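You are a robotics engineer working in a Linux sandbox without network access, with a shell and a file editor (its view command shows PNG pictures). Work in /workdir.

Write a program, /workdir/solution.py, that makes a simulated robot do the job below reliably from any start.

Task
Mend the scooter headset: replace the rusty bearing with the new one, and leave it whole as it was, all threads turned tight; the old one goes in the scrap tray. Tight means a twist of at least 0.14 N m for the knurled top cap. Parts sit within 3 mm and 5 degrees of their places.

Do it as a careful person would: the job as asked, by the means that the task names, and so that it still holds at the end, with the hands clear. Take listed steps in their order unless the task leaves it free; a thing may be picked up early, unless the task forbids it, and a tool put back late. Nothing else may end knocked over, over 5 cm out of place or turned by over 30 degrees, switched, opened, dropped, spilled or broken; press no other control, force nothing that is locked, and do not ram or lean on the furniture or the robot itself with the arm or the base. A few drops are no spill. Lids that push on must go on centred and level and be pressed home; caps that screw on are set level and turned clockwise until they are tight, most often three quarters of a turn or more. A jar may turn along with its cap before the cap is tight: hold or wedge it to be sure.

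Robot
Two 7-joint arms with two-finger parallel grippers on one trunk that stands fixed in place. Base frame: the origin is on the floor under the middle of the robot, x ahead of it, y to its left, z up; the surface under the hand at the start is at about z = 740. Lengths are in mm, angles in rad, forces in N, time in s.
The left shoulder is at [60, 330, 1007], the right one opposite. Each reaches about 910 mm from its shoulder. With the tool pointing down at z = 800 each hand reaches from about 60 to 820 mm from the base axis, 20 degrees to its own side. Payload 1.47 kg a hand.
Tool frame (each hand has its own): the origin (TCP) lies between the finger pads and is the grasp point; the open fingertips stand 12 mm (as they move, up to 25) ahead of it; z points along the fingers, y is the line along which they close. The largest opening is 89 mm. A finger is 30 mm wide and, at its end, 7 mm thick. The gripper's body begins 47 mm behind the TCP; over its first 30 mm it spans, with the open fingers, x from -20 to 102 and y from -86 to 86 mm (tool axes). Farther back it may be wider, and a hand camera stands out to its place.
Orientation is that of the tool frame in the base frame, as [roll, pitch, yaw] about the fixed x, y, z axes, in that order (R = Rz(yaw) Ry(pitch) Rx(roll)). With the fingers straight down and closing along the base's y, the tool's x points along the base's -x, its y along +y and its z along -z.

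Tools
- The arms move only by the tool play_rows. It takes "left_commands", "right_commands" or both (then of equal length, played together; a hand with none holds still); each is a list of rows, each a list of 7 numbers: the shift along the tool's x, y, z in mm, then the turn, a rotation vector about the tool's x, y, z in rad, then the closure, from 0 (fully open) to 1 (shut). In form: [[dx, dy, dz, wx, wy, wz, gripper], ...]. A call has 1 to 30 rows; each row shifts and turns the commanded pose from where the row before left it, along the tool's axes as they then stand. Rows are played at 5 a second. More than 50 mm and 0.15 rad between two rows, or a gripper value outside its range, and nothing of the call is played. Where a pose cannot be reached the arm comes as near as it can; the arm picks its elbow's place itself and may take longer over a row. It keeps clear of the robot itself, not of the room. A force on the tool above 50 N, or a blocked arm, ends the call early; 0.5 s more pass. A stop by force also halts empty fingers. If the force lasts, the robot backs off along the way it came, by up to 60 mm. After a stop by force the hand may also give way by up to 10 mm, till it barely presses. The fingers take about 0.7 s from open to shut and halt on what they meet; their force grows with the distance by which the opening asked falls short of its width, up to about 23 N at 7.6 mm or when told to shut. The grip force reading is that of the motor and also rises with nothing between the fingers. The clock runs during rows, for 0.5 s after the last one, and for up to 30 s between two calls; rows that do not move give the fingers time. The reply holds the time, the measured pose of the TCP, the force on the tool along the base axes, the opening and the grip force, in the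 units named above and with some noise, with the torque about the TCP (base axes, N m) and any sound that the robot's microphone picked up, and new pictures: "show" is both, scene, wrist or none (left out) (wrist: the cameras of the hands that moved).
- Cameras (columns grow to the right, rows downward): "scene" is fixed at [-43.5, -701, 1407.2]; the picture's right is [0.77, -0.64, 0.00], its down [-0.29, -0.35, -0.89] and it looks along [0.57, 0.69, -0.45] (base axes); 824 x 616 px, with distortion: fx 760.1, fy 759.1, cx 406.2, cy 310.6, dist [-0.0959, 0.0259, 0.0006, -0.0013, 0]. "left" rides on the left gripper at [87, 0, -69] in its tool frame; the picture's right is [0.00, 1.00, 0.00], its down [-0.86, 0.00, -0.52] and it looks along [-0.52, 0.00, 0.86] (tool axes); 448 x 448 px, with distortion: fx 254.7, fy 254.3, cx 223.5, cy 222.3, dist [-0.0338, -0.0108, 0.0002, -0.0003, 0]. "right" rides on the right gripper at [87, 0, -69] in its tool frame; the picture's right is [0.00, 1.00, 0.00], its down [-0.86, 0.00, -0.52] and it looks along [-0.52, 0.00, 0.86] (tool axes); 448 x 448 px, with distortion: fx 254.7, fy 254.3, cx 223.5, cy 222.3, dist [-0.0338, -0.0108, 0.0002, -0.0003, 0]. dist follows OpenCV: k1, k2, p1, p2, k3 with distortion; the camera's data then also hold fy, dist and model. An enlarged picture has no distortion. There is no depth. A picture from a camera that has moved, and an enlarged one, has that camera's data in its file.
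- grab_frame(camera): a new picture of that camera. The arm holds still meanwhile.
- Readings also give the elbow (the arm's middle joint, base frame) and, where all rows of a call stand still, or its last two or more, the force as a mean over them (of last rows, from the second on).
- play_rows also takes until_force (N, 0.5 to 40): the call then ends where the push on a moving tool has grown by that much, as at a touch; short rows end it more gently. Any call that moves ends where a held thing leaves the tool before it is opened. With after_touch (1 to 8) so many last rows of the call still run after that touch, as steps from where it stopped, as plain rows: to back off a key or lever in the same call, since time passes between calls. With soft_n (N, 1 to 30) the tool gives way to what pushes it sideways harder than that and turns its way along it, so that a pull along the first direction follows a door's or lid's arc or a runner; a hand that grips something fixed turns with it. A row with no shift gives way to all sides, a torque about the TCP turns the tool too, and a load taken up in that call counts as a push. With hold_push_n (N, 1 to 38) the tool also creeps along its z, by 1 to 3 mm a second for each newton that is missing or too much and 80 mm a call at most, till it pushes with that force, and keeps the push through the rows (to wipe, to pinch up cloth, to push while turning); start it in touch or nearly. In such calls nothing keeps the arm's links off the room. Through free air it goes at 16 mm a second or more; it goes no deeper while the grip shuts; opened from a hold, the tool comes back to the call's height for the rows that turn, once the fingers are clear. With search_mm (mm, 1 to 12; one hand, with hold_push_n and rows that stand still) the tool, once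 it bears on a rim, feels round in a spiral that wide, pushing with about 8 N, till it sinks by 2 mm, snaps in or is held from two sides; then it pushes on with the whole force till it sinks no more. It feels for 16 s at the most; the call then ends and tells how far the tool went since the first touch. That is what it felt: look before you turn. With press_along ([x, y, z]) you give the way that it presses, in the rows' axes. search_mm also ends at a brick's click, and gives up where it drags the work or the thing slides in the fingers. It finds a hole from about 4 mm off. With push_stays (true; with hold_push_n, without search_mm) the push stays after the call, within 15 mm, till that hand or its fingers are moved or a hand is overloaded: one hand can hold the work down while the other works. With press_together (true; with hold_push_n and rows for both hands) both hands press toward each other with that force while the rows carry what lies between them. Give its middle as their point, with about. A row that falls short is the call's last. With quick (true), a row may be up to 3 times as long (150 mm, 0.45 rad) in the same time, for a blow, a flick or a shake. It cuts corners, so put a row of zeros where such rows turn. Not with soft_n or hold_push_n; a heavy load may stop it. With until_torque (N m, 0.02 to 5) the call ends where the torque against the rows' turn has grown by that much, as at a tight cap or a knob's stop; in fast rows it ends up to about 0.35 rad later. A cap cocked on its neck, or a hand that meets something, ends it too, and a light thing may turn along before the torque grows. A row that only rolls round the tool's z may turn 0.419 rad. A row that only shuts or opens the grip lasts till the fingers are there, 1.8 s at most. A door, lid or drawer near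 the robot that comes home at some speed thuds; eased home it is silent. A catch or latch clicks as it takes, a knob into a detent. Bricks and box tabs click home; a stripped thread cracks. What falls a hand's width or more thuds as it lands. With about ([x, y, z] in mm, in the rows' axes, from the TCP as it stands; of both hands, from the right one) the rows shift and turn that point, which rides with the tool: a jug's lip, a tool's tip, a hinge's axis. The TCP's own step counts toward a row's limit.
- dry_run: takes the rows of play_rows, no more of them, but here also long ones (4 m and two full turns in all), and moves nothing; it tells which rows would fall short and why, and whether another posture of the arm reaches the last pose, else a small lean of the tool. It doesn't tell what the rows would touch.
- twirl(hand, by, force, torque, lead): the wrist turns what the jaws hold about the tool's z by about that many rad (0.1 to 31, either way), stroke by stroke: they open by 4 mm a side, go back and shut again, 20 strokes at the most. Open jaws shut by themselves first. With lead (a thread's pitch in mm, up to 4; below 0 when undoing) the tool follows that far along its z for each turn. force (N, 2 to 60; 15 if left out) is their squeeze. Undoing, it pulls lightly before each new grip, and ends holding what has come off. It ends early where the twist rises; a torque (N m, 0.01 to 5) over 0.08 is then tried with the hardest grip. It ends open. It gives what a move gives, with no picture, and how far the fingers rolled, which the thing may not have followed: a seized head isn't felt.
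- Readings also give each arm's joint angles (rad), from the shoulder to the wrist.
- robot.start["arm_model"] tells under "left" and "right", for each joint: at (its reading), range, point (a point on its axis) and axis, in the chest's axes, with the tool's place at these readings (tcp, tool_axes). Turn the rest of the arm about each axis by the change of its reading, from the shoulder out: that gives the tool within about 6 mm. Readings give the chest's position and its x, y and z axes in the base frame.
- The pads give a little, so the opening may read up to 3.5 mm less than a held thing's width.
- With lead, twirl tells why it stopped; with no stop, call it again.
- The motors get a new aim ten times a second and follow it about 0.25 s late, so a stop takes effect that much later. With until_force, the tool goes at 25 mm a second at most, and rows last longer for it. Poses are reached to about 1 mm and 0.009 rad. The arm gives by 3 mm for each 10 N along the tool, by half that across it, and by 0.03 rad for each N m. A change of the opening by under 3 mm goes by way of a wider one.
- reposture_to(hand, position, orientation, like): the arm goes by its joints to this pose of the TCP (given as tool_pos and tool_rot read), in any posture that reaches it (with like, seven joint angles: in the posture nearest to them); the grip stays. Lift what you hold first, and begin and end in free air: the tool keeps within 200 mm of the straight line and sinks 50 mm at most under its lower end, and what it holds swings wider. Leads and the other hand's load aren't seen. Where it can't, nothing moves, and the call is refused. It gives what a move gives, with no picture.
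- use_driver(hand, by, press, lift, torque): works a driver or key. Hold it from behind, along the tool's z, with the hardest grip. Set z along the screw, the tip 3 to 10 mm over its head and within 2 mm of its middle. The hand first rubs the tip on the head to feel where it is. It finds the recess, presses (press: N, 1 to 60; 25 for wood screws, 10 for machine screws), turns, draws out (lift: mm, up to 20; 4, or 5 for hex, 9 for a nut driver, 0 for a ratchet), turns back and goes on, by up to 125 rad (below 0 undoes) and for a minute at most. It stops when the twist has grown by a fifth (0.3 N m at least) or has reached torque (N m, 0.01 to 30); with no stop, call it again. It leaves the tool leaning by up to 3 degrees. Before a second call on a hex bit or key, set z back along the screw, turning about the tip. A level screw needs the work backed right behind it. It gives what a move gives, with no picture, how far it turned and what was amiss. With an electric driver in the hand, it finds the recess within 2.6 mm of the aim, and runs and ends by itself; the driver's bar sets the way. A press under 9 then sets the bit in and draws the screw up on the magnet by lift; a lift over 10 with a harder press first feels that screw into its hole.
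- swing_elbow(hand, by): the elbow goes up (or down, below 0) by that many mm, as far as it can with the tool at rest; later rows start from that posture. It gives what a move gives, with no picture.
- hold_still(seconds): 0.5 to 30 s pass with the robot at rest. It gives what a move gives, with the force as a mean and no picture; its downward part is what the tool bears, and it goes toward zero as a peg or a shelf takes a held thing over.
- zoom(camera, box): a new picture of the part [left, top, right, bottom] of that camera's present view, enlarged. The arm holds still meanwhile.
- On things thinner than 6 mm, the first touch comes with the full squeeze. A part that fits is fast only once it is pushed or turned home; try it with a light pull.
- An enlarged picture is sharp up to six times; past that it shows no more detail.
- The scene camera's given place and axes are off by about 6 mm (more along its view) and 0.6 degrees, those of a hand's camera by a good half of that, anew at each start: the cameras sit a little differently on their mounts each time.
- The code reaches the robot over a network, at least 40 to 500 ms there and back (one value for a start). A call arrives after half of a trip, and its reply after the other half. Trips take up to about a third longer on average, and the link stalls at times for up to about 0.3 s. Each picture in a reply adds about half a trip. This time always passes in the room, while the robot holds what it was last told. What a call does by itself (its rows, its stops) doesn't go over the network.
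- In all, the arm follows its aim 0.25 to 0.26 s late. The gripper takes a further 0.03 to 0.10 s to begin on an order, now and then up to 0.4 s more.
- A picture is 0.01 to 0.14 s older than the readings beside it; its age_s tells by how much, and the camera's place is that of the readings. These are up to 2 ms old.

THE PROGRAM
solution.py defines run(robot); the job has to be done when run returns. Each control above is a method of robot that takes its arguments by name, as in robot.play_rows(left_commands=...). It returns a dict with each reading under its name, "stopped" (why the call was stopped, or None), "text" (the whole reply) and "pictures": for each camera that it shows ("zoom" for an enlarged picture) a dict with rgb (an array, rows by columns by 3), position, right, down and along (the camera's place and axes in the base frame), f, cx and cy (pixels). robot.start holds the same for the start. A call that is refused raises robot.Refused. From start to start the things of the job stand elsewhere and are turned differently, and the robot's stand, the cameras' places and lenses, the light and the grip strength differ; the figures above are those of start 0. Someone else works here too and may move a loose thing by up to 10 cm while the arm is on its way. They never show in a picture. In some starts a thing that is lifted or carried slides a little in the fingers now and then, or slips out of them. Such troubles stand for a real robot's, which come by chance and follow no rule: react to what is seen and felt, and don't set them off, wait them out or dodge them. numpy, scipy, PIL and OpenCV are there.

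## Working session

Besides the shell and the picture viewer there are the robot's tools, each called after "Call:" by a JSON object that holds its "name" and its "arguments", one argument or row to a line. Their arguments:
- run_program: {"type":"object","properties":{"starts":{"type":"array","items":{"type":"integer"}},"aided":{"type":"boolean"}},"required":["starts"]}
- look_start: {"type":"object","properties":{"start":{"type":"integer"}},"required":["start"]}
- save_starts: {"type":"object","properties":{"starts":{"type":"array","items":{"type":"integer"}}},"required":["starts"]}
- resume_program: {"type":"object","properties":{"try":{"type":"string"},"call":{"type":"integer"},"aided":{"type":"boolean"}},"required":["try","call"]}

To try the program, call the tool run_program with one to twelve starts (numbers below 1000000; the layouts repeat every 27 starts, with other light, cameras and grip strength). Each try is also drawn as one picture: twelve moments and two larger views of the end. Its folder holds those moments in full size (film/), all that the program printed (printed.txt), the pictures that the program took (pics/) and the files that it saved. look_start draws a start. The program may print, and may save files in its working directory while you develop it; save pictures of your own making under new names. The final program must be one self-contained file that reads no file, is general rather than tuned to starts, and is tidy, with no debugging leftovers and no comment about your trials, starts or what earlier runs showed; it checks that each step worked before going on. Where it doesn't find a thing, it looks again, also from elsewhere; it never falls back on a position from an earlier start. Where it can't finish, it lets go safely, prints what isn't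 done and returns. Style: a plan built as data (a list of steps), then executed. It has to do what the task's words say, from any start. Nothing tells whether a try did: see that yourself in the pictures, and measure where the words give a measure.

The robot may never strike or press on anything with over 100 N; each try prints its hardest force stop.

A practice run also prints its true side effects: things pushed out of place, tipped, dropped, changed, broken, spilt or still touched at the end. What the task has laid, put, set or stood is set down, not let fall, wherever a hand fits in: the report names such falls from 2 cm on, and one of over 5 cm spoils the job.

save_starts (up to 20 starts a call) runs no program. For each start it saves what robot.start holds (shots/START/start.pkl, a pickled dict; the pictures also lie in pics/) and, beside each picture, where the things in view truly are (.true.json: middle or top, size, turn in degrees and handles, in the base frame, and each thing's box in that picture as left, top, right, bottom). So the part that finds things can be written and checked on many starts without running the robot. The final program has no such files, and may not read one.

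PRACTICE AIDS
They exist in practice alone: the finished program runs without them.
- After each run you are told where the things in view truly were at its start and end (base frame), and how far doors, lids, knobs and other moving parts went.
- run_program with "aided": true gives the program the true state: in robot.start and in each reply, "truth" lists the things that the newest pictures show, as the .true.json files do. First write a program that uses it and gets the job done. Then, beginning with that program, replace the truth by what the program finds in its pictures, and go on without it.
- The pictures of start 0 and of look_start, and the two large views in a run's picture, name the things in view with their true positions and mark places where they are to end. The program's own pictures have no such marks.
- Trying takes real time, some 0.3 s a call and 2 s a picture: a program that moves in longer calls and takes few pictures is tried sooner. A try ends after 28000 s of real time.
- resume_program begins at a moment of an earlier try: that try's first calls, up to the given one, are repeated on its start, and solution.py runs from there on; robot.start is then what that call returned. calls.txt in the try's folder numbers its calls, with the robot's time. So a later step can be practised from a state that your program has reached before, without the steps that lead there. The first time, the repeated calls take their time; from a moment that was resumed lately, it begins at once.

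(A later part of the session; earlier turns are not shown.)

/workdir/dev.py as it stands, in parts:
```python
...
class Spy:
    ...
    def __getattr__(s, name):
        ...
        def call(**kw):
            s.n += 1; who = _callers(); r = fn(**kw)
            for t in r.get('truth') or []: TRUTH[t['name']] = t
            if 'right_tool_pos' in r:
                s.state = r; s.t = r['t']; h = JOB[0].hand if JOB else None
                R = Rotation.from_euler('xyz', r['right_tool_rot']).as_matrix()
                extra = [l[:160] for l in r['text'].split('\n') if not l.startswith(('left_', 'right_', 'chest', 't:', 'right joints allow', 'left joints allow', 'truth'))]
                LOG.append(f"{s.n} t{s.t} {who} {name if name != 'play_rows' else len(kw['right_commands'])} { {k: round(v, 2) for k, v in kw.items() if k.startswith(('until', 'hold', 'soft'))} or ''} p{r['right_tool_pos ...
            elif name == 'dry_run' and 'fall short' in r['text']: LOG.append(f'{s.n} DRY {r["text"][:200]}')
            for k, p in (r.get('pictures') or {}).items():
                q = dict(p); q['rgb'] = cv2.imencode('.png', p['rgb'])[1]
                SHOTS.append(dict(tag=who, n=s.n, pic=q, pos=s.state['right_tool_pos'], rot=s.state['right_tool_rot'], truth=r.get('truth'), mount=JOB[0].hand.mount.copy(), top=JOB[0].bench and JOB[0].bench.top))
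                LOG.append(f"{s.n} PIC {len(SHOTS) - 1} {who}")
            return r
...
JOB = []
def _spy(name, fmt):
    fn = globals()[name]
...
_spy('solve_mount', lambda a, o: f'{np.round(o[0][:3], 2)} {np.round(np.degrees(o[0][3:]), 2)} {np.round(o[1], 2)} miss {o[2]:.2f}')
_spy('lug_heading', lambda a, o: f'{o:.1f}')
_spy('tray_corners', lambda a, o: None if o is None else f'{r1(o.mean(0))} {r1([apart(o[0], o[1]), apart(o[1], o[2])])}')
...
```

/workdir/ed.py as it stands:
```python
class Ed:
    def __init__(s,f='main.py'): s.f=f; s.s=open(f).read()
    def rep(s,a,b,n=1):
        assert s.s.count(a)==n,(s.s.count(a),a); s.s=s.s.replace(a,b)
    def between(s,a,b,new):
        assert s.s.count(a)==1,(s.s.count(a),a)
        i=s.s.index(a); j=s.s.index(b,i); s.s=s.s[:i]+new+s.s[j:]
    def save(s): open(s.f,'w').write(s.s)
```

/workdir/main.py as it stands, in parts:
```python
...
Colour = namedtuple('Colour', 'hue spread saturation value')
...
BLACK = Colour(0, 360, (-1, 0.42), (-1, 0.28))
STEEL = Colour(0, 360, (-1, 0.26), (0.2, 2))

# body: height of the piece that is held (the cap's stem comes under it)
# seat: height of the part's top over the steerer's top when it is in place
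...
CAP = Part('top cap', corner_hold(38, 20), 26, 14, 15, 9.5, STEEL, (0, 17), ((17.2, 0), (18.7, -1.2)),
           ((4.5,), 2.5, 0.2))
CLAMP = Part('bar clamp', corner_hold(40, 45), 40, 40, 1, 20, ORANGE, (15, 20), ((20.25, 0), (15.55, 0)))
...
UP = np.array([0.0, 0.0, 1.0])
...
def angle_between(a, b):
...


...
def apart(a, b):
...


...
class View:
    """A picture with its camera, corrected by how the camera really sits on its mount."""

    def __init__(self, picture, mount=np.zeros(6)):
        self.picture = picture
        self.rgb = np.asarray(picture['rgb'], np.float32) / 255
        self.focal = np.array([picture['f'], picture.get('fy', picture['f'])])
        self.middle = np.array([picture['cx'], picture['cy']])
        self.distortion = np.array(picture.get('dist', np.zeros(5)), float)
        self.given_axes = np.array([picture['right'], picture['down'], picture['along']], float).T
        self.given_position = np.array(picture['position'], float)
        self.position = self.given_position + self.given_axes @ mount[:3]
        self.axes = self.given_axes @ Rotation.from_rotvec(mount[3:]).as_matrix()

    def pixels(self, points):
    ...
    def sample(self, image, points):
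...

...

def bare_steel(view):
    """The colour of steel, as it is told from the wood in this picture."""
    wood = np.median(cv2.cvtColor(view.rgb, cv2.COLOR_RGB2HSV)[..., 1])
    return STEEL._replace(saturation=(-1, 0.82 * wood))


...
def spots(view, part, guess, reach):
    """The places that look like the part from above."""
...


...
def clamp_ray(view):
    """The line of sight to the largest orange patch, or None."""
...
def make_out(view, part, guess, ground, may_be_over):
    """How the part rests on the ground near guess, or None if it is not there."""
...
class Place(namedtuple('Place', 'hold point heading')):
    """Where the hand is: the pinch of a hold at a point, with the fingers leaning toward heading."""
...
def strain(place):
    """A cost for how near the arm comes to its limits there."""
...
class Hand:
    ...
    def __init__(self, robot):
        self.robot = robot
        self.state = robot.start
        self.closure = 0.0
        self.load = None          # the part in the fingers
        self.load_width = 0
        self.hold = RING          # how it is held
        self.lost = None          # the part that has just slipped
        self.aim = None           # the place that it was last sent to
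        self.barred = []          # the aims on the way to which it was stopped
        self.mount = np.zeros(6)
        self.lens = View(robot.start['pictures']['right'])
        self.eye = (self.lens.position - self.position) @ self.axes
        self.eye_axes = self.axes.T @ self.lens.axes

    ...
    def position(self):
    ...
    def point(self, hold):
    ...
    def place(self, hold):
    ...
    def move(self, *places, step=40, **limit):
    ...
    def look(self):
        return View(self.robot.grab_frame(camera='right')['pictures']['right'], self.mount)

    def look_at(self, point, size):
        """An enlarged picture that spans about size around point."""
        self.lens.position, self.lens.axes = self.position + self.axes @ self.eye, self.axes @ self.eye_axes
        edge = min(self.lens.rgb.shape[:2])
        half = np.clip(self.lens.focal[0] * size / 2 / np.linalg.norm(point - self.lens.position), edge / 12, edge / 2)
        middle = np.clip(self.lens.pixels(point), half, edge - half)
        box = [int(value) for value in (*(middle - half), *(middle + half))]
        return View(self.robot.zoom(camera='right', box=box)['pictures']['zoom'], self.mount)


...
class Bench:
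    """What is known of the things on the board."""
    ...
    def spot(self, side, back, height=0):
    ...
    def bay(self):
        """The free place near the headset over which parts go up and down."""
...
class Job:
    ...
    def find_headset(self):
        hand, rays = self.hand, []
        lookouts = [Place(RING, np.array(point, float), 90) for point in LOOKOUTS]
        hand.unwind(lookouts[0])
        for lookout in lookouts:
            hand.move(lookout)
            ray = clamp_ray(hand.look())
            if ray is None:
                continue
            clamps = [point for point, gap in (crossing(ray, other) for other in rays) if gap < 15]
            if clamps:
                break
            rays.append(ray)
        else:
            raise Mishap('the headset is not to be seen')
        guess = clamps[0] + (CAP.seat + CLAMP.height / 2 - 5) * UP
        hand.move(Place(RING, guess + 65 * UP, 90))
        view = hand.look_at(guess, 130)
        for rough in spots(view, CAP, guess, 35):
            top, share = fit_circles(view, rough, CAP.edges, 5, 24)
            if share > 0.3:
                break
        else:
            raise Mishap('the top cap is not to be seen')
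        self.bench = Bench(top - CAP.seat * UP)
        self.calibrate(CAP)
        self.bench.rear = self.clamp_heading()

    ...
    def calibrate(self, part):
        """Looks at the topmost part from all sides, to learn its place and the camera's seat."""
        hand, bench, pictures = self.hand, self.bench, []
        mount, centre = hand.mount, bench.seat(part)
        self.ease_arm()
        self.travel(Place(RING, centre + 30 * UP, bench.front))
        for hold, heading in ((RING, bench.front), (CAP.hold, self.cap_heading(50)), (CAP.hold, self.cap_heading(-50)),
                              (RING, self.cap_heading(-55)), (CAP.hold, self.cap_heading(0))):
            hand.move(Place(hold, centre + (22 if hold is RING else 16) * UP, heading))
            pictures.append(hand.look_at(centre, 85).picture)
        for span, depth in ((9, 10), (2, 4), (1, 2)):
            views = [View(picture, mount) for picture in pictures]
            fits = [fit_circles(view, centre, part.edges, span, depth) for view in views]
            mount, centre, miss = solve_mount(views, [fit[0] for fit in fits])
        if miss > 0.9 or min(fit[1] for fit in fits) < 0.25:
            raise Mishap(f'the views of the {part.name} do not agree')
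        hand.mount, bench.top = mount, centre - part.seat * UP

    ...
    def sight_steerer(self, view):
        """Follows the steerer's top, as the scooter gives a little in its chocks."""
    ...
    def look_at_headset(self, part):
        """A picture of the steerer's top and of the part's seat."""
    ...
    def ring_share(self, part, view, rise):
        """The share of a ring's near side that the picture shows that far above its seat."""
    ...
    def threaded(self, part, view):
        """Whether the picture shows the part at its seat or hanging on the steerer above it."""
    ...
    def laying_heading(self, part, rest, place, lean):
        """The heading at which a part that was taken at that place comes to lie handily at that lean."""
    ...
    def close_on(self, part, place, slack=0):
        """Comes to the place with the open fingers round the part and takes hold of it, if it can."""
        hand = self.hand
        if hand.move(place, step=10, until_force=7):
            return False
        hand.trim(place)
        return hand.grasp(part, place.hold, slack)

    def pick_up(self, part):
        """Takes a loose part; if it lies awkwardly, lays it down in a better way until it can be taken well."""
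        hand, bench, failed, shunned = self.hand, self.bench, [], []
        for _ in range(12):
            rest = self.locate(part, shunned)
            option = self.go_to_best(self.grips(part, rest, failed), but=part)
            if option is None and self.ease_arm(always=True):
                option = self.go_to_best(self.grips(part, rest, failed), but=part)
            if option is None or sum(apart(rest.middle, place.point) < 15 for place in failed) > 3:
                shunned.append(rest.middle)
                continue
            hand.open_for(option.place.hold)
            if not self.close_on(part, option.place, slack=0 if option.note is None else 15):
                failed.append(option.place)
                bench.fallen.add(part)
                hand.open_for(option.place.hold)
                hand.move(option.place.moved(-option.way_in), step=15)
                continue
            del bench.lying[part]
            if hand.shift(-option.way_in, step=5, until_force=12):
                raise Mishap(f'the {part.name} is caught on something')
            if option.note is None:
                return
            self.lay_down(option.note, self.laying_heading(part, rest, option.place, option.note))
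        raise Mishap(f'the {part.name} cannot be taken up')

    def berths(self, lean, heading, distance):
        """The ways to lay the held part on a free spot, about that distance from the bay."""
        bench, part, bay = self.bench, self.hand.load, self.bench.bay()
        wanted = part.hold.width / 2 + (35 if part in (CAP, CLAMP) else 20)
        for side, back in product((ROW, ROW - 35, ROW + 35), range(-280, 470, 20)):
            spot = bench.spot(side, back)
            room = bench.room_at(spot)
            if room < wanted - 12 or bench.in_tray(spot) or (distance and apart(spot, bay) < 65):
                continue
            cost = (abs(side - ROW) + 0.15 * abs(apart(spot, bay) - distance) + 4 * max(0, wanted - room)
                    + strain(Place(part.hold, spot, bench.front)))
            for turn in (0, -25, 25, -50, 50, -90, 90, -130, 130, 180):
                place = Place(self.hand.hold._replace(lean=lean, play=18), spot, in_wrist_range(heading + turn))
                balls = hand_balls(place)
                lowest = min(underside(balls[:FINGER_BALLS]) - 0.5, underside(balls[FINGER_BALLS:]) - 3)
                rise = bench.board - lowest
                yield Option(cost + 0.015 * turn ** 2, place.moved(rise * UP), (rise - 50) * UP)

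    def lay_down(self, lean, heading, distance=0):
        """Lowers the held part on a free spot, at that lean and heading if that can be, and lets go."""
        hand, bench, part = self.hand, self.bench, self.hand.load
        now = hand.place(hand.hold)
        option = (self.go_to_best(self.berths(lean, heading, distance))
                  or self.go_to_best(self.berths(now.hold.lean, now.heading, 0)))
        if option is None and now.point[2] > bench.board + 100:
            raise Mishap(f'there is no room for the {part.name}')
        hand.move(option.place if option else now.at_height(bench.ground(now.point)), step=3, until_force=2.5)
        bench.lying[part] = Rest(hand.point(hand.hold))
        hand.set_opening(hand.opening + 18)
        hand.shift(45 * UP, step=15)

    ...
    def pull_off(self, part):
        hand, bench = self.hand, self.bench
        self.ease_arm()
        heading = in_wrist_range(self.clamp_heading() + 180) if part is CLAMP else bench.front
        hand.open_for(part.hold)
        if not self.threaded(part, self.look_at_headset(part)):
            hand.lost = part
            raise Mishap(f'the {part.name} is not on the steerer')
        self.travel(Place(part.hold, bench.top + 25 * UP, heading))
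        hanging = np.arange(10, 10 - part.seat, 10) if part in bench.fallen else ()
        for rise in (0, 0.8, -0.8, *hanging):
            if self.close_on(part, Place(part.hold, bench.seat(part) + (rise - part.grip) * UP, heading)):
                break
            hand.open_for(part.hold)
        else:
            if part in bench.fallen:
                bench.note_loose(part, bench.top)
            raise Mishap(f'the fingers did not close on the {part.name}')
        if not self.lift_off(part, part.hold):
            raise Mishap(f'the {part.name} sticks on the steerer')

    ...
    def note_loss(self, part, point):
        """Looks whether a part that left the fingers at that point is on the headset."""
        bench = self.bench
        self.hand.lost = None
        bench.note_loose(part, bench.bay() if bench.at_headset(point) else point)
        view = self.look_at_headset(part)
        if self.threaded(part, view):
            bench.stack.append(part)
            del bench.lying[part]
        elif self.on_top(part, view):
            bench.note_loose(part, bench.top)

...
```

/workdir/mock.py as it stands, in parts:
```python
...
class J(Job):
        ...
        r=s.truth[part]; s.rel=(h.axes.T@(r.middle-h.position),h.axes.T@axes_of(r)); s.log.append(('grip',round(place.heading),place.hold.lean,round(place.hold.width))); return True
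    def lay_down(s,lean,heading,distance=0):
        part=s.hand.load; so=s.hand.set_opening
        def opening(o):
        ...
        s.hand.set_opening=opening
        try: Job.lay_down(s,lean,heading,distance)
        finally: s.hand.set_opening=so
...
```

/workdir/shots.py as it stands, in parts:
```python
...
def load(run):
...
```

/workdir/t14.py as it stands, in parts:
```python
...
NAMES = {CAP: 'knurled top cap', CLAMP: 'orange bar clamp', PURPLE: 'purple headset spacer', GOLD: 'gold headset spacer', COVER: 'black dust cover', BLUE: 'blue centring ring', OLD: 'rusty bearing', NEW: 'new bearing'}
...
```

```bash
cd /workdir
python3 - <<'EOF'
from ed import Ed
e=Ed()
e.rep('''STEEL = Colour(0, 360, (-1, 0.26), (0.2, 2))
''','''STEEL = Colour(0, 360, (-1, 0.26), (0.2, 2))
WOOD = np.array([0.73, 0.6, 0.425])          # the board in the light for which these colours are given
''')
e.rep('''    """A picture with its camera, corrected by how the camera really sits on its mount."""

    def __init__(self, picture, mount=np.zeros(6)):
        self.picture = picture
        self.rgb = np.asarray(picture['rgb'], np.float32) / 255
''','''    """A picture with its camera, corrected by how the camera really sits on its mount and by its colour cast."""

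    def __init__(self, picture, mount=np.zeros(6), balance=np.ones(3)):
        self.picture = picture
        self.rgb = np.float32(np.asarray(picture['rgb']) * balance / 255)
''')
e.rep('''def bare_steel(view):''','''def white_balance(view, bench):
    """The gains for red, green and blue that give the board its usual colour."""
    points = np.array([[bench.spot(side, back) for side in range(100, 220, 10)] for back in range(-250, 250, 10)])
    colours = view.sample(view.rgb, points).reshape(-1, 3)
    unshaded = colours[colours[:, 1] >= np.median(colours[:, 1])]
    return WOOD / np.clip(np.median(unshaded, axis=0), 0.6 * WOOD, 1.5 * WOOD)


def bare_steel(view):''')
e.rep('''        self.mount = np.zeros(6)
''','''        self.mount = np.zeros(6)
        self.balance = np.ones(3)
''')
e.rep("['pictures']['right'], self.mount)","['pictures']['right'], self.mount, self.balance)")
e.rep("['pictures']['zoom'], self.mount)","['pictures']['zoom'], self.mount, self.balance)")
e.rep("views = [View(picture, mount) for","views = [View(picture, mount, hand.balance) for")
e.rep('''            ray = clamp_ray(hand.look())
''','''            overview = hand.look()
            ray = clamp_ray(overview)
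''')
e.rep('''        guess = clamps[0] + (CAP.seat + CLAMP.height / 2 - 5) * UP
''','''        guess = clamps[0] + (CAP.seat + CLAMP.height / 2 - 5) * UP
        hand.balance = hand.balance * white_balance(overview, Bench(guess - CAP.seat * UP))
''')
e.rep('''        if hand.move(place, step=10, until_force=7):
            return False
''','''        if hand.move(place, step=10, until_force=7) and np.linalg.norm(hand.point(place.hold) - place.point) > 3:
            return False
''')
e.rep('''        hand, bench, failed, shunned = self.hand, self.bench, [], []
''','''        hand, bench, failed, shunned, used = self.hand, self.bench, [], [], []
''')
e.rep('''            self.lay_down(option.note, self.laying_heading(part, rest, option.place, option.note))
''','''            self.lay_down(option.note, self.laying_heading(part, rest, option.place, option.note), used=used)
            used.append(bench.lying[part].middle)
''')
e.rep('''    def berths(self, lean, heading, distance):
        """The ways to lay the held part on a free spot, about that distance from the bay."""
''','''    def berths(self, lean, heading, distance=0, used=()):
        """The ways to lay the held part on a free spot, about that distance from the bay, away from used spots."""
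''')
e.rep('''                    + strain(Place(part.hold, spot, bench.front)))
''','''                    + strain(Place(part.hold, spot, bench.front)) + 60 * sum(apart(spot, old) < 50 for old in used))
''')
e.rep("def lay_down(self, lean, heading, distance=0):","def lay_down(self, lean, heading, distance=0, used=()):")
e.rep("self.berths(lean, heading, distance))","self.berths(lean, heading, distance, used))")
e.rep("self.berths(now.hold.lean, now.heading, 0))","self.berths(now.hold.lean, now.heading))")
e.rep('''        if not self.threaded(part, self.look_at_headset(part)):
            hand.lost = part
''','''        view = self.look_at_headset(part)
        if part in bench.fallen and not self.threaded(part, view):
            hand.lost = part
''')
e.save()
d=Ed('dev.py')
d.rep("mount=JOB[0].hand.mount.copy(),","mount=JOB[0].hand.mount.copy(), balance=JOB[0].hand.balance.copy(),")
d.rep("_spy('lug_heading'","_spy('white_balance', lambda a, o: f'{np.round(o, 2)}')\n_spy('lug_heading'")
d.save()
m=Ed('mock.py')
m.rep("def lay_down(s,lean,heading,distance=0):","def lay_down(s,lean,heading,distance=0,used=()):")
m.rep("Job.lay_down(s,lean,heading,distance)","Job.lay_down(s,lean,heading,distance,used)")
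m.save()
EOF
cat > t25.py <<'EOF'
import sys,glob,numpy as np,collections
from multiprocessing import Pool
from shots import load
from main import *
from t14 import NAMES
class J(Job):
    def __init__(s,top): s.bench=Bench(top)
def balance(S):
    top=next(s['top'] for s in S if s['top'] is not None)
    wide=[s for s in S if s['tag']=='find_headset' and s['pic']['rgb'].shape[0]==448 and 'dist' in s['pic']]
    return white_balance(View(wide[-1]['pic']),Bench(top))
PARTS={p.name.split()[0]:p for p in NAMES}
def one(r):
    S=load(r); bal=balance(S); out=[]
    for i,s in enumerate(S):
        if s['tag'].startswith('look_at_headset') and ('<fit' in s['tag'] or '<pull_off' in s['tag']):
            part=PARTS[s['tag'].split(':')[1].split('<')[0]]; j=J(s['top']); j.sight_steerer(View(s['pic'],s['mount'],bal))
            out.append((part.name,r,i,*[float(j.ring_share(part,View(s['pic'],s['mount'],b),0)) for b in (np.ones(3),bal)]))
    return r,bal,out
if __name__=='__main__':
    runs=[p.split('/')[1] for pre in sys.argv[1].split(',') for p in sorted(glob.glob(f'runs/{pre}_*'))]
    with Pool(2) as p: R=p.map(one,runs,1)
    B=np.array([r[1] for r in R]); print(np.percentile(B,[0,10,50,90,100],axis=0).round(2)); print([ (r[0],r[1].round(2)) for r in R if '311' in r[0]])
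    A=sum((r[2] for r in R),[])
    for n in sorted({a[0] for a in A}):
        X=np.array([a[3:] for a in A if a[0]==n]); print(n,len(X),np.percentile(X,[0,2,10,50],axis=0).T.round(2).tolist(),[(a[1],a[2],round(a[3],2),round(a[4],2)) for a in A if a[0]==n and a[4]<0.62])
EOF
OMP_NUM_THREADS=1 python3 t25.py 024,026,027
```

```text
[[0.78 0.84 0.76]
 [0.87 0.85 0.83]
 [1.   0.98 0.97]
 [1.16 1.16 1.19]
 [1.2  1.21 1.27]]
[('027_start311', array([1.  , 0.85, 0.76]))]
bar clamp 67 [[1.0, 1.0, 1.0, 1.0], [1.0, 1.0, 1.0, 1.0]] []
centring ring 66 [[0.98, 0.98, 1.0, 1.0], [0.99, 0.99, 1.0, 1.0]] []
dust cover 71 [[0.51, 0.53, 0.82, 0.97], [0.51, 0.53, 0.94, 0.99]] [('026_start121', 50, 0.53, 0.52), ('026_start121', 51, 0.51, 0.51), ('026_start121', 52, 0.53, 0.55), ('026_start121', 53, 0.54, 0.54), ('026_start121', 54, 0.53, 0.53)]
gold spacer 67 [[0.61, 0.83, 0.9, 1.0], [0.83, 0.85, 0.9, 1.0]] []
new bearing 32 [[0.75, 0.75, 0.83, 1.0], [0.75, 0.78, 0.82, 1.0]] []
purple spacer 67 [[0.87, 0.92, 0.97, 1.0], [0.88, 0.92, 0.96, 1.0]] []
rusty bearing 35 [[0.36, 0.63, 0.82, 0.95], [0.71, 0.8, 0.89, 0.95]] []
```

```bash
cd /workdir; cat > t26.py <<'EOF'
import sys,glob,numpy as np,collections
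from multiprocessing import Pool
from shots import load
import main as m
from t14 import NAMES
from t25 import balance,PARTS
def one(r):
    out=[]; S=load(r); bal=balance(S)
    for i,s in enumerate(S):
        if not(s['truth'] and s['tag'].startswith('inspect<locate')): continue
        T={t['name']:t for t in s['truth']}; nm=s['tag'].split(':')[1].split('<')[0]
        res=[]; part=PARTS[nm]; t=T.get(NAMES[part])
        for b in (np.ones(3),bal):
            v=m.View(s['pic'],s['mount'],b); ground=1058 if t and t['centre'][2]>1000 and s['pos'][2]>1100 and m.apart(s['pos'],t['centre'])<40 else 752
            ray=v.ray(np.array(v.rgb.shape[1::-1])/2); c=v.position+ray*(ground+part.height-v.position[2])/ray[2]
            rest=m.make_out(v,part,c,ground,True)
            near=bool(t and abs(t['centre'][2]-ground)<40 and m.apart(t['centre'],c)<30)
            if rest is None: res.append('miss' if near else 'ok')
            elif not t or m.apart(rest.middle,t['centre'])>30: res.append('phantom')
            elif m.apart(rest.middle,t['centre'])>9 or abs(m.angle_between(rest.axis,m.UP)-t['tilt'])>12 and not(t['tilt']==180 and part.underside is None and part is not m.CLAMP): res.append(f"wrong{m.angle_between(rest.axis,m.UP):.0f}/{t['tilt']}")
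            else: res.append('ok'+('S' if rest.sure else ''))
        out.append((r,i,nm,t and t["tilt"] if near else None,*res))
    return out
if __name__=='__main__':
    runs=[p.split('/')[1] for pre in sys.argv[1].split(',') for p in sorted(glob.glob(f'runs/{pre}_*'))]
    with Pool(2) as p: R=sum(p.map(one,runs,1),[])
    for k,v in sorted(collections.Counter((r[2],r[4][:5],r[5][:5]) for r in R).items()): print(k,v)
    for r in R:
        if r[4]!=r[5]: print(r)
EOF
time OMP_NUM_THREADS=1 python3 t26.py 021,024,026
```

```text
('bar', 'ok', 'ok') 51
('bar', 'ok', 'okS') 1
('bar', 'okS', 'okS') 85
('centring', 'ok', 'ok') 16
('centring', 'okS', 'okS') 68
('centring', 'wrong', 'wrong') 2
('dust', 'ok', 'ok') 61
('dust', 'ok', 'phant') 2
('dust', 'okS', 'okS') 75
('dust', 'phant', 'ok') 8
('dust', 'phant', 'phant') 10
('gold', 'ok', 'ok') 33
('gold', 'okS', 'okS') 73
('gold', 'wrong', 'wrong') 1
('new', 'ok', 'ok') 15
('new', 'ok', 'wrong') 1
('new', 'okS', 'okS') 67
('new', 'wrong', 'wrong') 6
('purple', 'ok', 'ok') 7
('purple', 'okS', 'okS') 78
('purple', 'wrong', 'wrong') 1
('rusty', 'ok', 'ok') 8
('rusty', 'okS', 'okS') 26
('top', 'ok', 'ok') 106
('top', 'okS', 'okS') 81
('top', 'phant', 'ok') 1
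('top', 'phant', 'phant') 6
('top', 'wrong', 'wrong') 6
('024_start105', 21, 'bar', 0, 'ok', 'okS')
('024_start108', 116, 'top', 88, 'wrong0/88', 'wrong180/88')
('024_start108', 144, 'top', None, 'phantom', 'ok')
('024_start111', 51, 'new', None, 'ok', 'wrong90/22')
('026_start112', 58, 'dust', None, 'ok', 'phantom')
('026_start117', 56, 'dust', None, 'phantom', 'ok')
('026_start117', 95, 'dust', None, 'ok', 'phantom')
('026_start117', 103, 'dust', None, 'phantom', 'ok')
('026_start117', 105, 'dust', None, 'phantom', 'ok')
('026_start117', 132, 'dust', None, 'phantom', 'ok')
('026_start117', 133, 'dust', None, 'phantom', 'ok')
('026_start117', 160, 'dust', None, 'phantom', 'ok')
('026_start117', 177, 'dust', None, 'phantom', 'ok')
('026_start117', 186, 'dust', None, 'phantom', 'ok')
real	3m28.159s
user	5m27.882s
sys	0m34.004s
```

```bash
cd /workdir; OMP_NUM_THREADS=1 python3 mock.py "list(range(200,300))" | cut -c1-260; cp main.py main_v6a.py; cat main.py dev.py > solution.py
```

```text
Counter({('bar clamp', 'ok'): 31, ('top cap', 'ok'): 29, ('gold spacer', 'ok'): 14, ('centring ring', 'ok'): 12, ('dust cover', 'ok'): 11, ('centring ring', 'out of reach'): 2, ('dust cover', 'out of reach'): 1})
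grips Counter({2: 42, 3: 28, 1: 20, 4: 6, 7: 1}) dist [ 791. 1739. 4121.] cpu [2. 4. 6.] short 2
202 centring ring out of reach [571.0, 66.0] [-10.0, 81.0] 90 23 0 0 3 4 ['outofreach','outofreach','outofreach']
228 centring ring out of reach [621.0, 16.0] [-28.0, 92.0] 180 37 0 0 3 5 ['outofreach','outofreach','outofreach']
253 dust cover out of reach [471.0, 16.0] [27.0, 206.0] 0 62 0 0 4 6 ['outofreach','outofreach','outofreach']
285 bar clamp ok [471.0, -34.0] [59.0, 142.0] 90 51 29 4121 5 5 [('grip',-15,60,40),('lay',-50,60,[150.0,220.0]),'tofitsaim',('grip',130,20,40),('lay',-25,20,[115.0,120.0]),('grip',155,0,40),('lay',-25,0,[150.0,380.0])]
287 top cap ok [471.0, 16.0] [116.0, 90.0] 180 80 1 1185 1 3 [('grip',0,70,38),('lay',-25,-45,[145.0,-238.0]),('grip',-25,60,38),('lay',-25,19,[148.0,1.0]),('grip',90,20,38)]
```

Call:
{"name": "run_program", "arguments": {
  "starts": [310,311,314,315,316,317,318,319,320,321,322,323]
}}

```text
start 310: the program ran to its end; ended at 1163 s after 567 calls; force stops 0; side effects: none; picture: runs/031_start310/film.png
truly, at the start (base frame, mm): new bearing middle [361.0, 116.0, 766.0], turned -90.0 degrees; black dust cover middle [521.0, -34.0, 993.0], turned -90.0 degrees; gold headset spacer middle [521.0, -34.0, 1004.0], turned -90.0 degrees; purple headset spacer middle [521.0, -34.0, 1013.0], turned -90.0 degrees; orange bar clamp middle [521.0, -39.0, 1038.0], turned -90.0 degrees; knurled top cap middle [521.0, -34.0, 1059.0], turned -90.0 degrees; rusty bearing middle [521.0, -34.0, 981.0], turned -90.0 degrees; scrap tray top [348.0, -30.0, 756.0], turned -131.0 degrees; teal scooter middle [521.0, -244.0, 906.0], turned -90.0 degrees
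truly, at the end (base frame, mm): new bearing middle [521.0, -33.0, 981.0], turned -90.0 degrees; black dust cover middle [521.0, -33.0, 993.0], turned -93.0 degrees; gold headset spacer middle [521.0, -33.0, 1003.0], turned -90.0 degrees; purple headset spacer middle [521.0, -33.0, 1013.0], turned -90.0 degrees; orange bar clamp middle [521.0, -38.0, 1038.0], turned -89.0 degrees; knurled top cap middle [521.0, -33.0, 1059.0], turned 28.0 degrees; rusty bearing middle [349.0, -28.0, 760.0], turned -91.0 degrees; scrap tray top [348.0, -29.0, 756.0], turned -131.0 degrees; teal scooter middle [521.0, -243.0, 906.0], turned -90.0 degrees
The headset is mended.
calls 567 pics 64 t 1162.3

start 311: the program ran to its end; ended at 1192 s after 594 calls; force stops 0; side effects: none; picture: runs/031_start311/film.png
truly, at the start (base frame, mm): new bearing middle [411.0, 116.0, 766.0], turned -90.0 degrees; black dust cover middle [571.0, -34.0, 993.0], turned -90.0 degrees; gold headset spacer middle [571.0, -34.0, 1004.0], turned -90.0 degrees; purple headset spacer middle [571.0, -34.0, 1013.0], turned -90.0 degrees; orange bar clamp middle [571.0, -39.0, 1038.0], turned -90.0 degrees; knurled top cap middle [571.0, -34.0, 1059.0], turned -90.0 degrees; rusty bearing middle [571.0, -34.0, 981.0], turned -90.0 degrees; scrap tray top [550.0, 112.0, 756.0], turned 159.0 degrees; teal scooter middle [571.0, -244.0, 906.0], turned -90.0 degrees
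truly, at the end (base frame, mm): new bearing middle [570.0, -34.0, 981.0], turned -89.0 degrees; black dust cover middle [570.0, -34.0, 993.0], turned -86.0 degrees; gold headset spacer middle [570.0, -34.0, 1003.0], turned -89.0 degrees; purple headset spacer middle [570.0, -34.0, 1013.0], turned -89.0 degrees; orange bar clamp middle [570.0, -40.0, 1038.0], turned -89.0 degrees; knurled top cap middle [570.0, -34.0, 1059.0], turned 11.0 degrees; rusty bearing middle [550.0, 110.0, 760.0], turned -172.0 degrees; scrap tray top [550.0, 112.0, 756.0], turned 159.0 degrees; teal scooter middle [570.0, -244.0, 906.0], turned -90.0 degrees
The headset is mended.
calls 594 pics 65 t 1191.7

start 314: the program ran to its end; ended at 1096 s after 620 calls; force stops 0; side effects: none; picture: runs/031_start314/film.png
truly, at the start (base frame, mm): new bearing middle [461.0, 116.0, 766.0], turned -90.0 degrees; black dust cover middle [621.0, -34.0, 993.0], turned -90.0 degrees; gold headset spacer middle [621.0, -34.0, 1004.0], turned -90.0 degrees; purple headset spacer middle [621.0, -34.0, 1013.0], turned -90.0 degrees; orange bar clamp middle [621.0, -39.0, 1038.0], turned -90.0 degrees; knurled top cap middle [621.0, -33.0, 1059.0], turned -90.0 degrees; rusty bearing middle [621.0, -34.0, 981.0], turned -90.0 degrees; scrap tray top [606.0, 176.0, 756.0], turned 90.0 degrees
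truly, at the end (base frame, mm): new bearing middle [622.0, -34.0, 981.0], turned -90.0 degrees; black dust cover middle [621.0, -34.0, 993.0], turned -91.0 degrees; gold headset spacer middle [621.0, -33.0, 1004.0], turned -91.0 degrees; purple headset spacer middle [621.0, -34.0, 1013.0], turned -91.0 degrees; orange bar clamp middle [621.0, -39.0, 1038.0], turned -91.0 degrees; knurled top cap middle [621.0, -34.0, 1059.0], turned 29.0 degrees; rusty bearing middle [605.0, 176.0, 760.0], turned -171.0 degrees; scrap tray top [606.0, 176.0, 756.0], turned 90.0 degrees; teal scooter middle [621.0, -244.0, 906.0], turned -90.0 degrees
  ! call 513 t868.3 thread_on:top<bring:top: the top cap does not go on
The headset is mended.
calls 620 pics 72 t 1096.2

start 315: the program ran to its end; ended at 1033 s after 563 calls; force stops 0; side effects: none; picture: runs/031_start315/film.png
truly, at the start (base frame, mm): new bearing middle [411.0, 216.0, 766.0], turned -90.0 degrees; black dust cover middle [571.0, 66.0, 993.0], turned -90.0 degrees; gold headset spacer middle [571.0, 66.0, 1004.0], turned -90.0 degrees; purple headset spacer middle [571.0, 66.0, 1013.0], turned -90.0 degrees; orange bar clamp middle [571.0, 61.0, 1038.0], turned -90.0 degrees; knurled top cap middle [571.0, 67.0, 1059.0], turned -90.0 degrees; rusty bearing middle [571.0, 66.0, 981.0], turned -90.0 degrees; scrap tray top [419.0, 48.0, 756.0], turned 38.0 degrees; teal scooter middle [571.0, -144.0, 906.0], turned -90.0 degrees
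truly, at the end (base frame, mm): new bearing middle [572.0, 66.0, 981.0], turned -90.0 degrees; black dust cover middle [571.0, 66.0, 993.0], turned -90.0 degrees; gold headset spacer middle [571.0, 66.0, 1004.0], turned -90.0 degrees; purple headset spacer middle [571.0, 66.0, 1013.0], turned -90.0 degrees; orange bar clamp middle [571.0, 60.0, 1038.0], turned -90.0 degrees; knurled top cap middle [571.0, 66.0, 1059.0], turned 25.0 degrees; rusty bearing middle [420.0, 49.0, 760.0], turned -90.0 degrees; scrap tray top [419.0, 48.0, 756.0], turned 38.0 degrees; teal scooter middle [571.0, -144.0, 906.0], turned -90.0 degrees
The headset is mended.
calls 563 pics 64 t 1032.6

start 316: the program ran to its end; ended at 946 s after 560 calls; force stops 0; side effects: none; picture: runs/031_start316/film.png
truly, at the start (base frame, mm): new bearing middle [361.0, 216.0, 766.0], turned -90.0 degrees; black dust cover middle [521.0, 66.0, 993.0], turned -90.0 degrees; gold headset spacer middle [521.0, 66.0, 1004.0], turned -90.0 degrees; purple headset spacer middle [521.0, 66.0, 1013.0], turned -90.0 degrees; orange bar clamp middle [521.0, 61.0, 1038.0], turned -90.0 degrees; knurled top cap middle [521.0, 66.0, 1059.0], turned -90.0 degrees; rusty bearing middle [521.0, 66.0, 981.0], turned -90.0 degrees; scrap tray top [481.0, 244.0, 756.0], turned -15.0 degrees; teal scooter middle [521.0, -144.0, 906.0], turned -90.0 degrees
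truly, at the end (base frame, mm): new bearing middle [520.0, 67.0, 981.0], turned -109.0 degrees; black dust cover middle [520.0, 66.0, 993.0], turned -98.0 degrees; gold headset spacer middle [520.0, 67.0, 1004.0], turned -89.0 degrees; purple headset spacer middle [520.0, 66.0, 1013.0], turned -89.0 degrees; orange bar clamp middle [520.0, 61.0, 1038.0], turned -89.0 degrees; knurled top cap middle [520.0, 66.0, 1059.0], turned 28.0 degrees; rusty bearing middle [481.0, 244.0, 760.0], turned -160.0 degrees; scrap tray top [481.0, 244.0, 756.0], turned -14.0 degrees; teal scooter middle [521.0, -144.0, 906.0], turned -90.0 degrees
The headset is mended.
calls 560 pics 64 t 945.8

start 317: the program ran to its end; ended at 1033 s after 564 calls; force stops 0; side effects: rusty bearing was dropped, not set down; picture: runs/031_start317/film.png
truly, at the start (base frame, mm): new bearing middle [461.0, 116.0, 766.0], turned -90.0 degrees; black dust cover middle [621.0, -34.0, 993.0], turned -90.0 degrees; gold headset spacer middle [621.0, -34.0, 1004.0], turned -90.0 degrees; purple headset spacer middle [621.0, -34.0, 1013.0], turned -90.0 degrees; orange bar clamp middle [621.0, -39.0, 1038.0], turned -90.0 degrees; knurled top cap middle [621.0, -34.0, 1059.0], turned -90.0 degrees; rusty bearing middle [621.0, -34.0, 981.0], turned -90.0 degrees; scrap tray top [583.0, 139.0, 756.0], turned 42.0 degrees
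truly, at the end (base frame, mm): new bearing middle [622.0, -34.0, 981.0], turned -80.0 degrees; black dust cover middle [622.0, -34.0, 993.0], turned -90.0 degrees; gold headset spacer middle [621.0, -34.0, 1003.0], turned -90.0 degrees; purple headset spacer middle [621.0, -34.0, 1013.0], turned -90.0 degrees; orange bar clamp middle [622.0, -40.0, 1038.0], turned -89.0 degrees; knurled top cap middle [621.0, -34.0, 1059.0], turned 29.0 degrees; rusty bearing middle [563.0, 106.0, 760.0], turned -17.0 degrees; scrap tray top [583.0, 139.0, 756.0], turned 42.0 degrees; teal scooter middle [621.0, -244.0, 906.0], turned -90.0 degrees
  ! call 277 t520.0 go<scrap:rusty: the rusty bearing slipped in the fingers
The headset is mended.
calls 564 pics 64 t 1033.0

start 318: the program ran to its end; ended at 1054 s after 612 calls; force stops 0; side effects: none; picture: runs/031_start318/film.png
truly, at the start (base frame, mm): new bearing middle [461.0, 116.0, 766.0], turned -90.0 degrees; black dust cover middle [621.0, -34.0, 993.0], turned -90.0 degrees; gold headset spacer middle [621.0, -34.0, 1004.0], turned -90.0 degrees; purple headset spacer middle [621.0, -34.0, 1013.0], turned -90.0 degrees; orange bar clamp middle [621.0, -39.0, 1038.0], turned -90.0 degrees; knurled top cap middle [621.0, -34.0, 1059.0], turned -90.0 degrees; rusty bearing middle [621.0, -34.0, 981.0], turned -90.0 degrees; scrap tray top [582.0, 136.0, 756.0], turned -69.0 degrees
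truly, at the end (base frame, mm): new bearing middle [622.0, -34.0, 981.0], turned -90.0 degrees; black dust cover middle [622.0, -34.0, 993.0], turned -90.0 degrees; gold headset spacer middle [622.0, -34.0, 1003.0], turned -90.0 degrees; purple headset spacer middle [621.0, -34.0, 1013.0], turned -90.0 degrees; orange bar clamp middle [622.0, -40.0, 1038.0], turned -91.0 degrees; knurled top cap middle [622.0, -34.0, 1059.0], turned 15.0 degrees; rusty bearing middle [584.0, 137.0, 760.0], turned -170.0 degrees; scrap tray top [582.0, 136.0, 756.0], turned -69.0 degrees; teal scooter middle [621.0, -244.0, 906.0], turned -90.0 degrees
  ! call 230 t414.2 lift_off:dust<pull_off:dust: the dust cover slipped in the fingers
  ! call 248 t442.7 go<carry_down: the dust cover slipped in the fingers
The headset is mended.
calls 612 pics 69 t 1053.7

start 319: the program ran to its end; ended at 1000 s after 595 calls; force stops 0; side effects: none; picture: runs/031_start319/film.png
truly, at the start (base frame, mm): new bearing middle [411.0, 116.0, 766.0], turned -90.0 degrees; black dust cover middle [571.0, -34.0, 993.0], turned -90.0 degrees; gold headset spacer middle [571.0, -34.0, 1004.0], turned -90.0 degrees; purple headset spacer middle [571.0, -34.0, 1013.0], turned -90.0 degrees; orange bar clamp middle [571.0, -39.0, 1038.0], turned -90.0 degrees; knurled top cap middle [571.0, -34.0, 1059.0], turned -90.0 degrees; rusty bearing middle [571.0, -34.0, 981.0], turned -90.0 degrees; scrap tray top [553.0, 122.0, 756.0], turned -83.0 degrees
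truly, at the end (base frame, mm): new bearing middle [572.0, -34.0, 981.0], turned -91.0 degrees; black dust cover middle [571.0, -34.0, 993.0], turned 12.0 degrees; gold headset spacer middle [572.0, -34.0, 1003.0], turned -90.0 degrees; purple headset spacer middle [572.0, -34.0, 1013.0], turned -91.0 degrees; orange bar clamp middle [572.0, -40.0, 1038.0], turned -90.0 degrees; knurled top cap middle [572.0, -34.0, 1059.0], turned 11.0 degrees; rusty bearing middle [555.0, 121.0, 760.0], turned -171.0 degrees; scrap tray top [553.0, 121.0, 756.0], turned -83.0 degrees; teal scooter middle [571.0, -244.0, 906.0], turned -90.0 degrees
The headset is mended.
calls 595 pics 68 t 1000.1

start 320: the program ran to its end; ended at 985 s after 568 calls; force stops 0; side effects: none; picture: runs/031_start320/film.png
truly, at the start (base frame, mm): new bearing middle [461.0, 116.0, 766.0], turned -90.0 degrees; black dust cover middle [621.0, -34.0, 993.0], turned -90.0 degrees; gold headset spacer middle [621.0, -34.0, 1004.0], turned -90.0 degrees; purple headset spacer middle [621.0, -34.0, 1013.0], turned -90.0 degrees; orange bar clamp middle [621.0, -39.0, 1038.0], turned -90.0 degrees; knurled top cap middle [621.0, -34.0, 1059.0], turned -90.0 degrees; rusty bearing middle [621.0, -34.0, 981.0], turned -90.0 degrees; scrap tray top [606.0, 176.0, 756.0], turned 90.0 degrees
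truly, at the end (base frame, mm): new bearing middle [622.0, -34.0, 981.0], turned -90.0 degrees; black dust cover middle [622.0, -34.0, 993.0], turned -91.0 degrees; gold headset spacer middle [622.0, -35.0, 1003.0], turned -90.0 degrees; purple headset spacer middle [622.0, -34.0, 1013.0], turned -90.0 degrees; orange bar clamp middle [622.0, -40.0, 1038.0], turned -90.0 degrees; knurled top cap middle [622.0, -34.0, 1059.0], turned 15.0 degrees; rusty bearing middle [606.0, 173.0, 760.0], turned -170.0 degrees; scrap tray top [606.0, 175.0, 756.0], turned 90.0 degrees; teal scooter middle [621.0, -244.0, 906.0], turned -90.0 degrees
The headset is mended.
calls 568 pics 64 t 985.4

start 321: the program ran to its end; ended at 1178 s after 671 calls; force stops 0; side effects: none; picture: runs/031_start321/film.png
truly, at the start (base frame, mm): new bearing middle [411.0, 166.0, 766.0], turned -90.0 degrees; black dust cover middle [571.0, 16.0, 993.0], turned -90.0 degrees; gold headset spacer middle [571.0, 16.0, 1004.0], turned -90.0 degrees; purple headset spacer middle [571.0, 16.0, 1013.0], turned -90.0 degrees; orange bar clamp middle [571.0, 11.0, 1038.0], turned -90.0 degrees; knurled top cap middle [571.0, 17.0, 1059.0], turned -90.0 degrees; rusty bearing middle [571.0, 16.0, 981.0], turned -90.0 degrees; scrap tray top [418.0, -31.0, 756.0], turned 89.0 degrees
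truly, at the end (base frame, mm): new bearing middle [572.0, 16.0, 981.0], turned -89.0 degrees; black dust cover middle [572.0, 16.0, 993.0], turned 65.0 degrees; gold headset spacer middle [572.0, 16.0, 1003.0], turned -89.0 degrees; purple headset spacer middle [572.0, 16.0, 1013.0], turned -89.0 degrees; orange bar clamp middle [572.0, 11.0, 1038.0], turned -89.0 degrees; knurled top cap middle [572.0, 16.0, 1059.0], turned 25.0 degrees; rusty bearing middle [421.0, -32.0, 760.0], turned -92.0 degrees; scrap tray top [418.0, -31.0, 756.0], turned 89.0 degrees; teal scooter middle [572.0, -194.0, 906.0], turned -90.0 degrees
  ! call 232 t429.2 go<lay_down:dust: the dust cover slipped in the fingers
The headset is mended.
calls 671 pics 75 t 1177.6

start 322: the program ran to its end; ended at 1121 s after 597 calls; force stops 0; side effects: none; picture: runs/031_start322/film.png
truly, at the start (base frame, mm): new bearing middle [311.0, 166.0, 766.0], turned -90.0 degrees; black dust cover middle [471.0, 16.0, 993.0], turned -90.0 degrees; gold headset spacer middle [471.0, 16.0, 1004.0], turned -90.0 degrees; purple headset spacer middle [471.0, 16.0, 1013.0], turned -90.0 degrees; orange bar clamp middle [471.0, 11.0, 1038.0], turned -90.0 degrees; knurled top cap middle [471.0, 16.0, 1059.0], turned -90.0 degrees; rusty bearing middle [471.0, 16.0, 981.0], turned -90.0 degrees; scrap tray top [300.0, 58.0, 756.0], turned -171.0 degrees
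truly, at the end (base frame, mm): new bearing middle [472.0, 16.0, 981.0], turned -102.0 degrees; black dust cover middle [472.0, 17.0, 993.0], turned -101.0 degrees; gold headset spacer middle [472.0, 16.0, 1004.0], turned -89.0 degrees; purple headset spacer middle [472.0, 17.0, 1013.0], turned -89.0 degrees; orange bar clamp middle [472.0, 11.0, 1038.0], turned -90.0 degrees; knurled top cap middle [472.0, 17.0, 1059.0], turned 26.0 degrees; rusty bearing middle [298.0, 58.0, 760.0], turned -90.0 degrees; scrap tray top [300.0, 58.0, 756.0], turned -171.0 degrees; teal scooter middle [472.0, -193.0, 906.0], turned -90.0 degrees
The headset is mended.
calls 597 pics 65 t 1120.8

start 323: the program ran to its end; ended at 961 s after 564 calls; force stops 0; side effects: none; picture: runs/031_start323/film.png
truly, at the start (base frame, mm): new bearing middle [361.0, 166.0, 766.0], turned -90.0 degrees; black dust cover middle [521.0, 16.0, 993.0], turned -90.0 degrees; gold headset spacer middle [521.0, 16.0, 1004.0], turned -90.0 degrees; purple headset spacer middle [521.0, 16.0, 1013.0], turned -90.0 degrees; orange bar clamp middle [521.0, 11.0, 1038.0], turned -90.0 degrees; knurled top cap middle [521.0, 16.0, 1059.0], turned -90.0 degrees; rusty bearing middle [521.0, 16.0, 981.0], turned -90.0 degrees; scrap tray top [479.0, 178.0, 756.0], turned 163.0 degrees; teal scooter middle [521.0, -194.0, 906.0], turned -90.0 degrees
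truly, at the end (base frame, mm): new bearing middle [521.0, 16.0, 981.0], turned -90.0 degrees; black dust cover middle [521.0, 17.0, 993.0], turned -93.0 degrees; gold headset spacer middle [521.0, 17.0, 1003.0], turned -90.0 degrees; purple headset spacer middle [521.0, 17.0, 1013.0], turned -90.0 degrees; orange bar clamp middle [522.0, 11.0, 1038.0], turned -90.0 degrees; knurled top cap middle [521.0, 17.0, 1059.0], turned 22.0 degrees; rusty bearing middle [479.0, 179.0, 760.0], turned -161.0 degrees; scrap tray top [479.0, 178.0, 756.0], turned 164.0 degrees; teal scooter middle [521.0, -193.0, 906.0], turned -90.0 degrees
The headset is mended.
calls 564 pics 64 t 960.7
```

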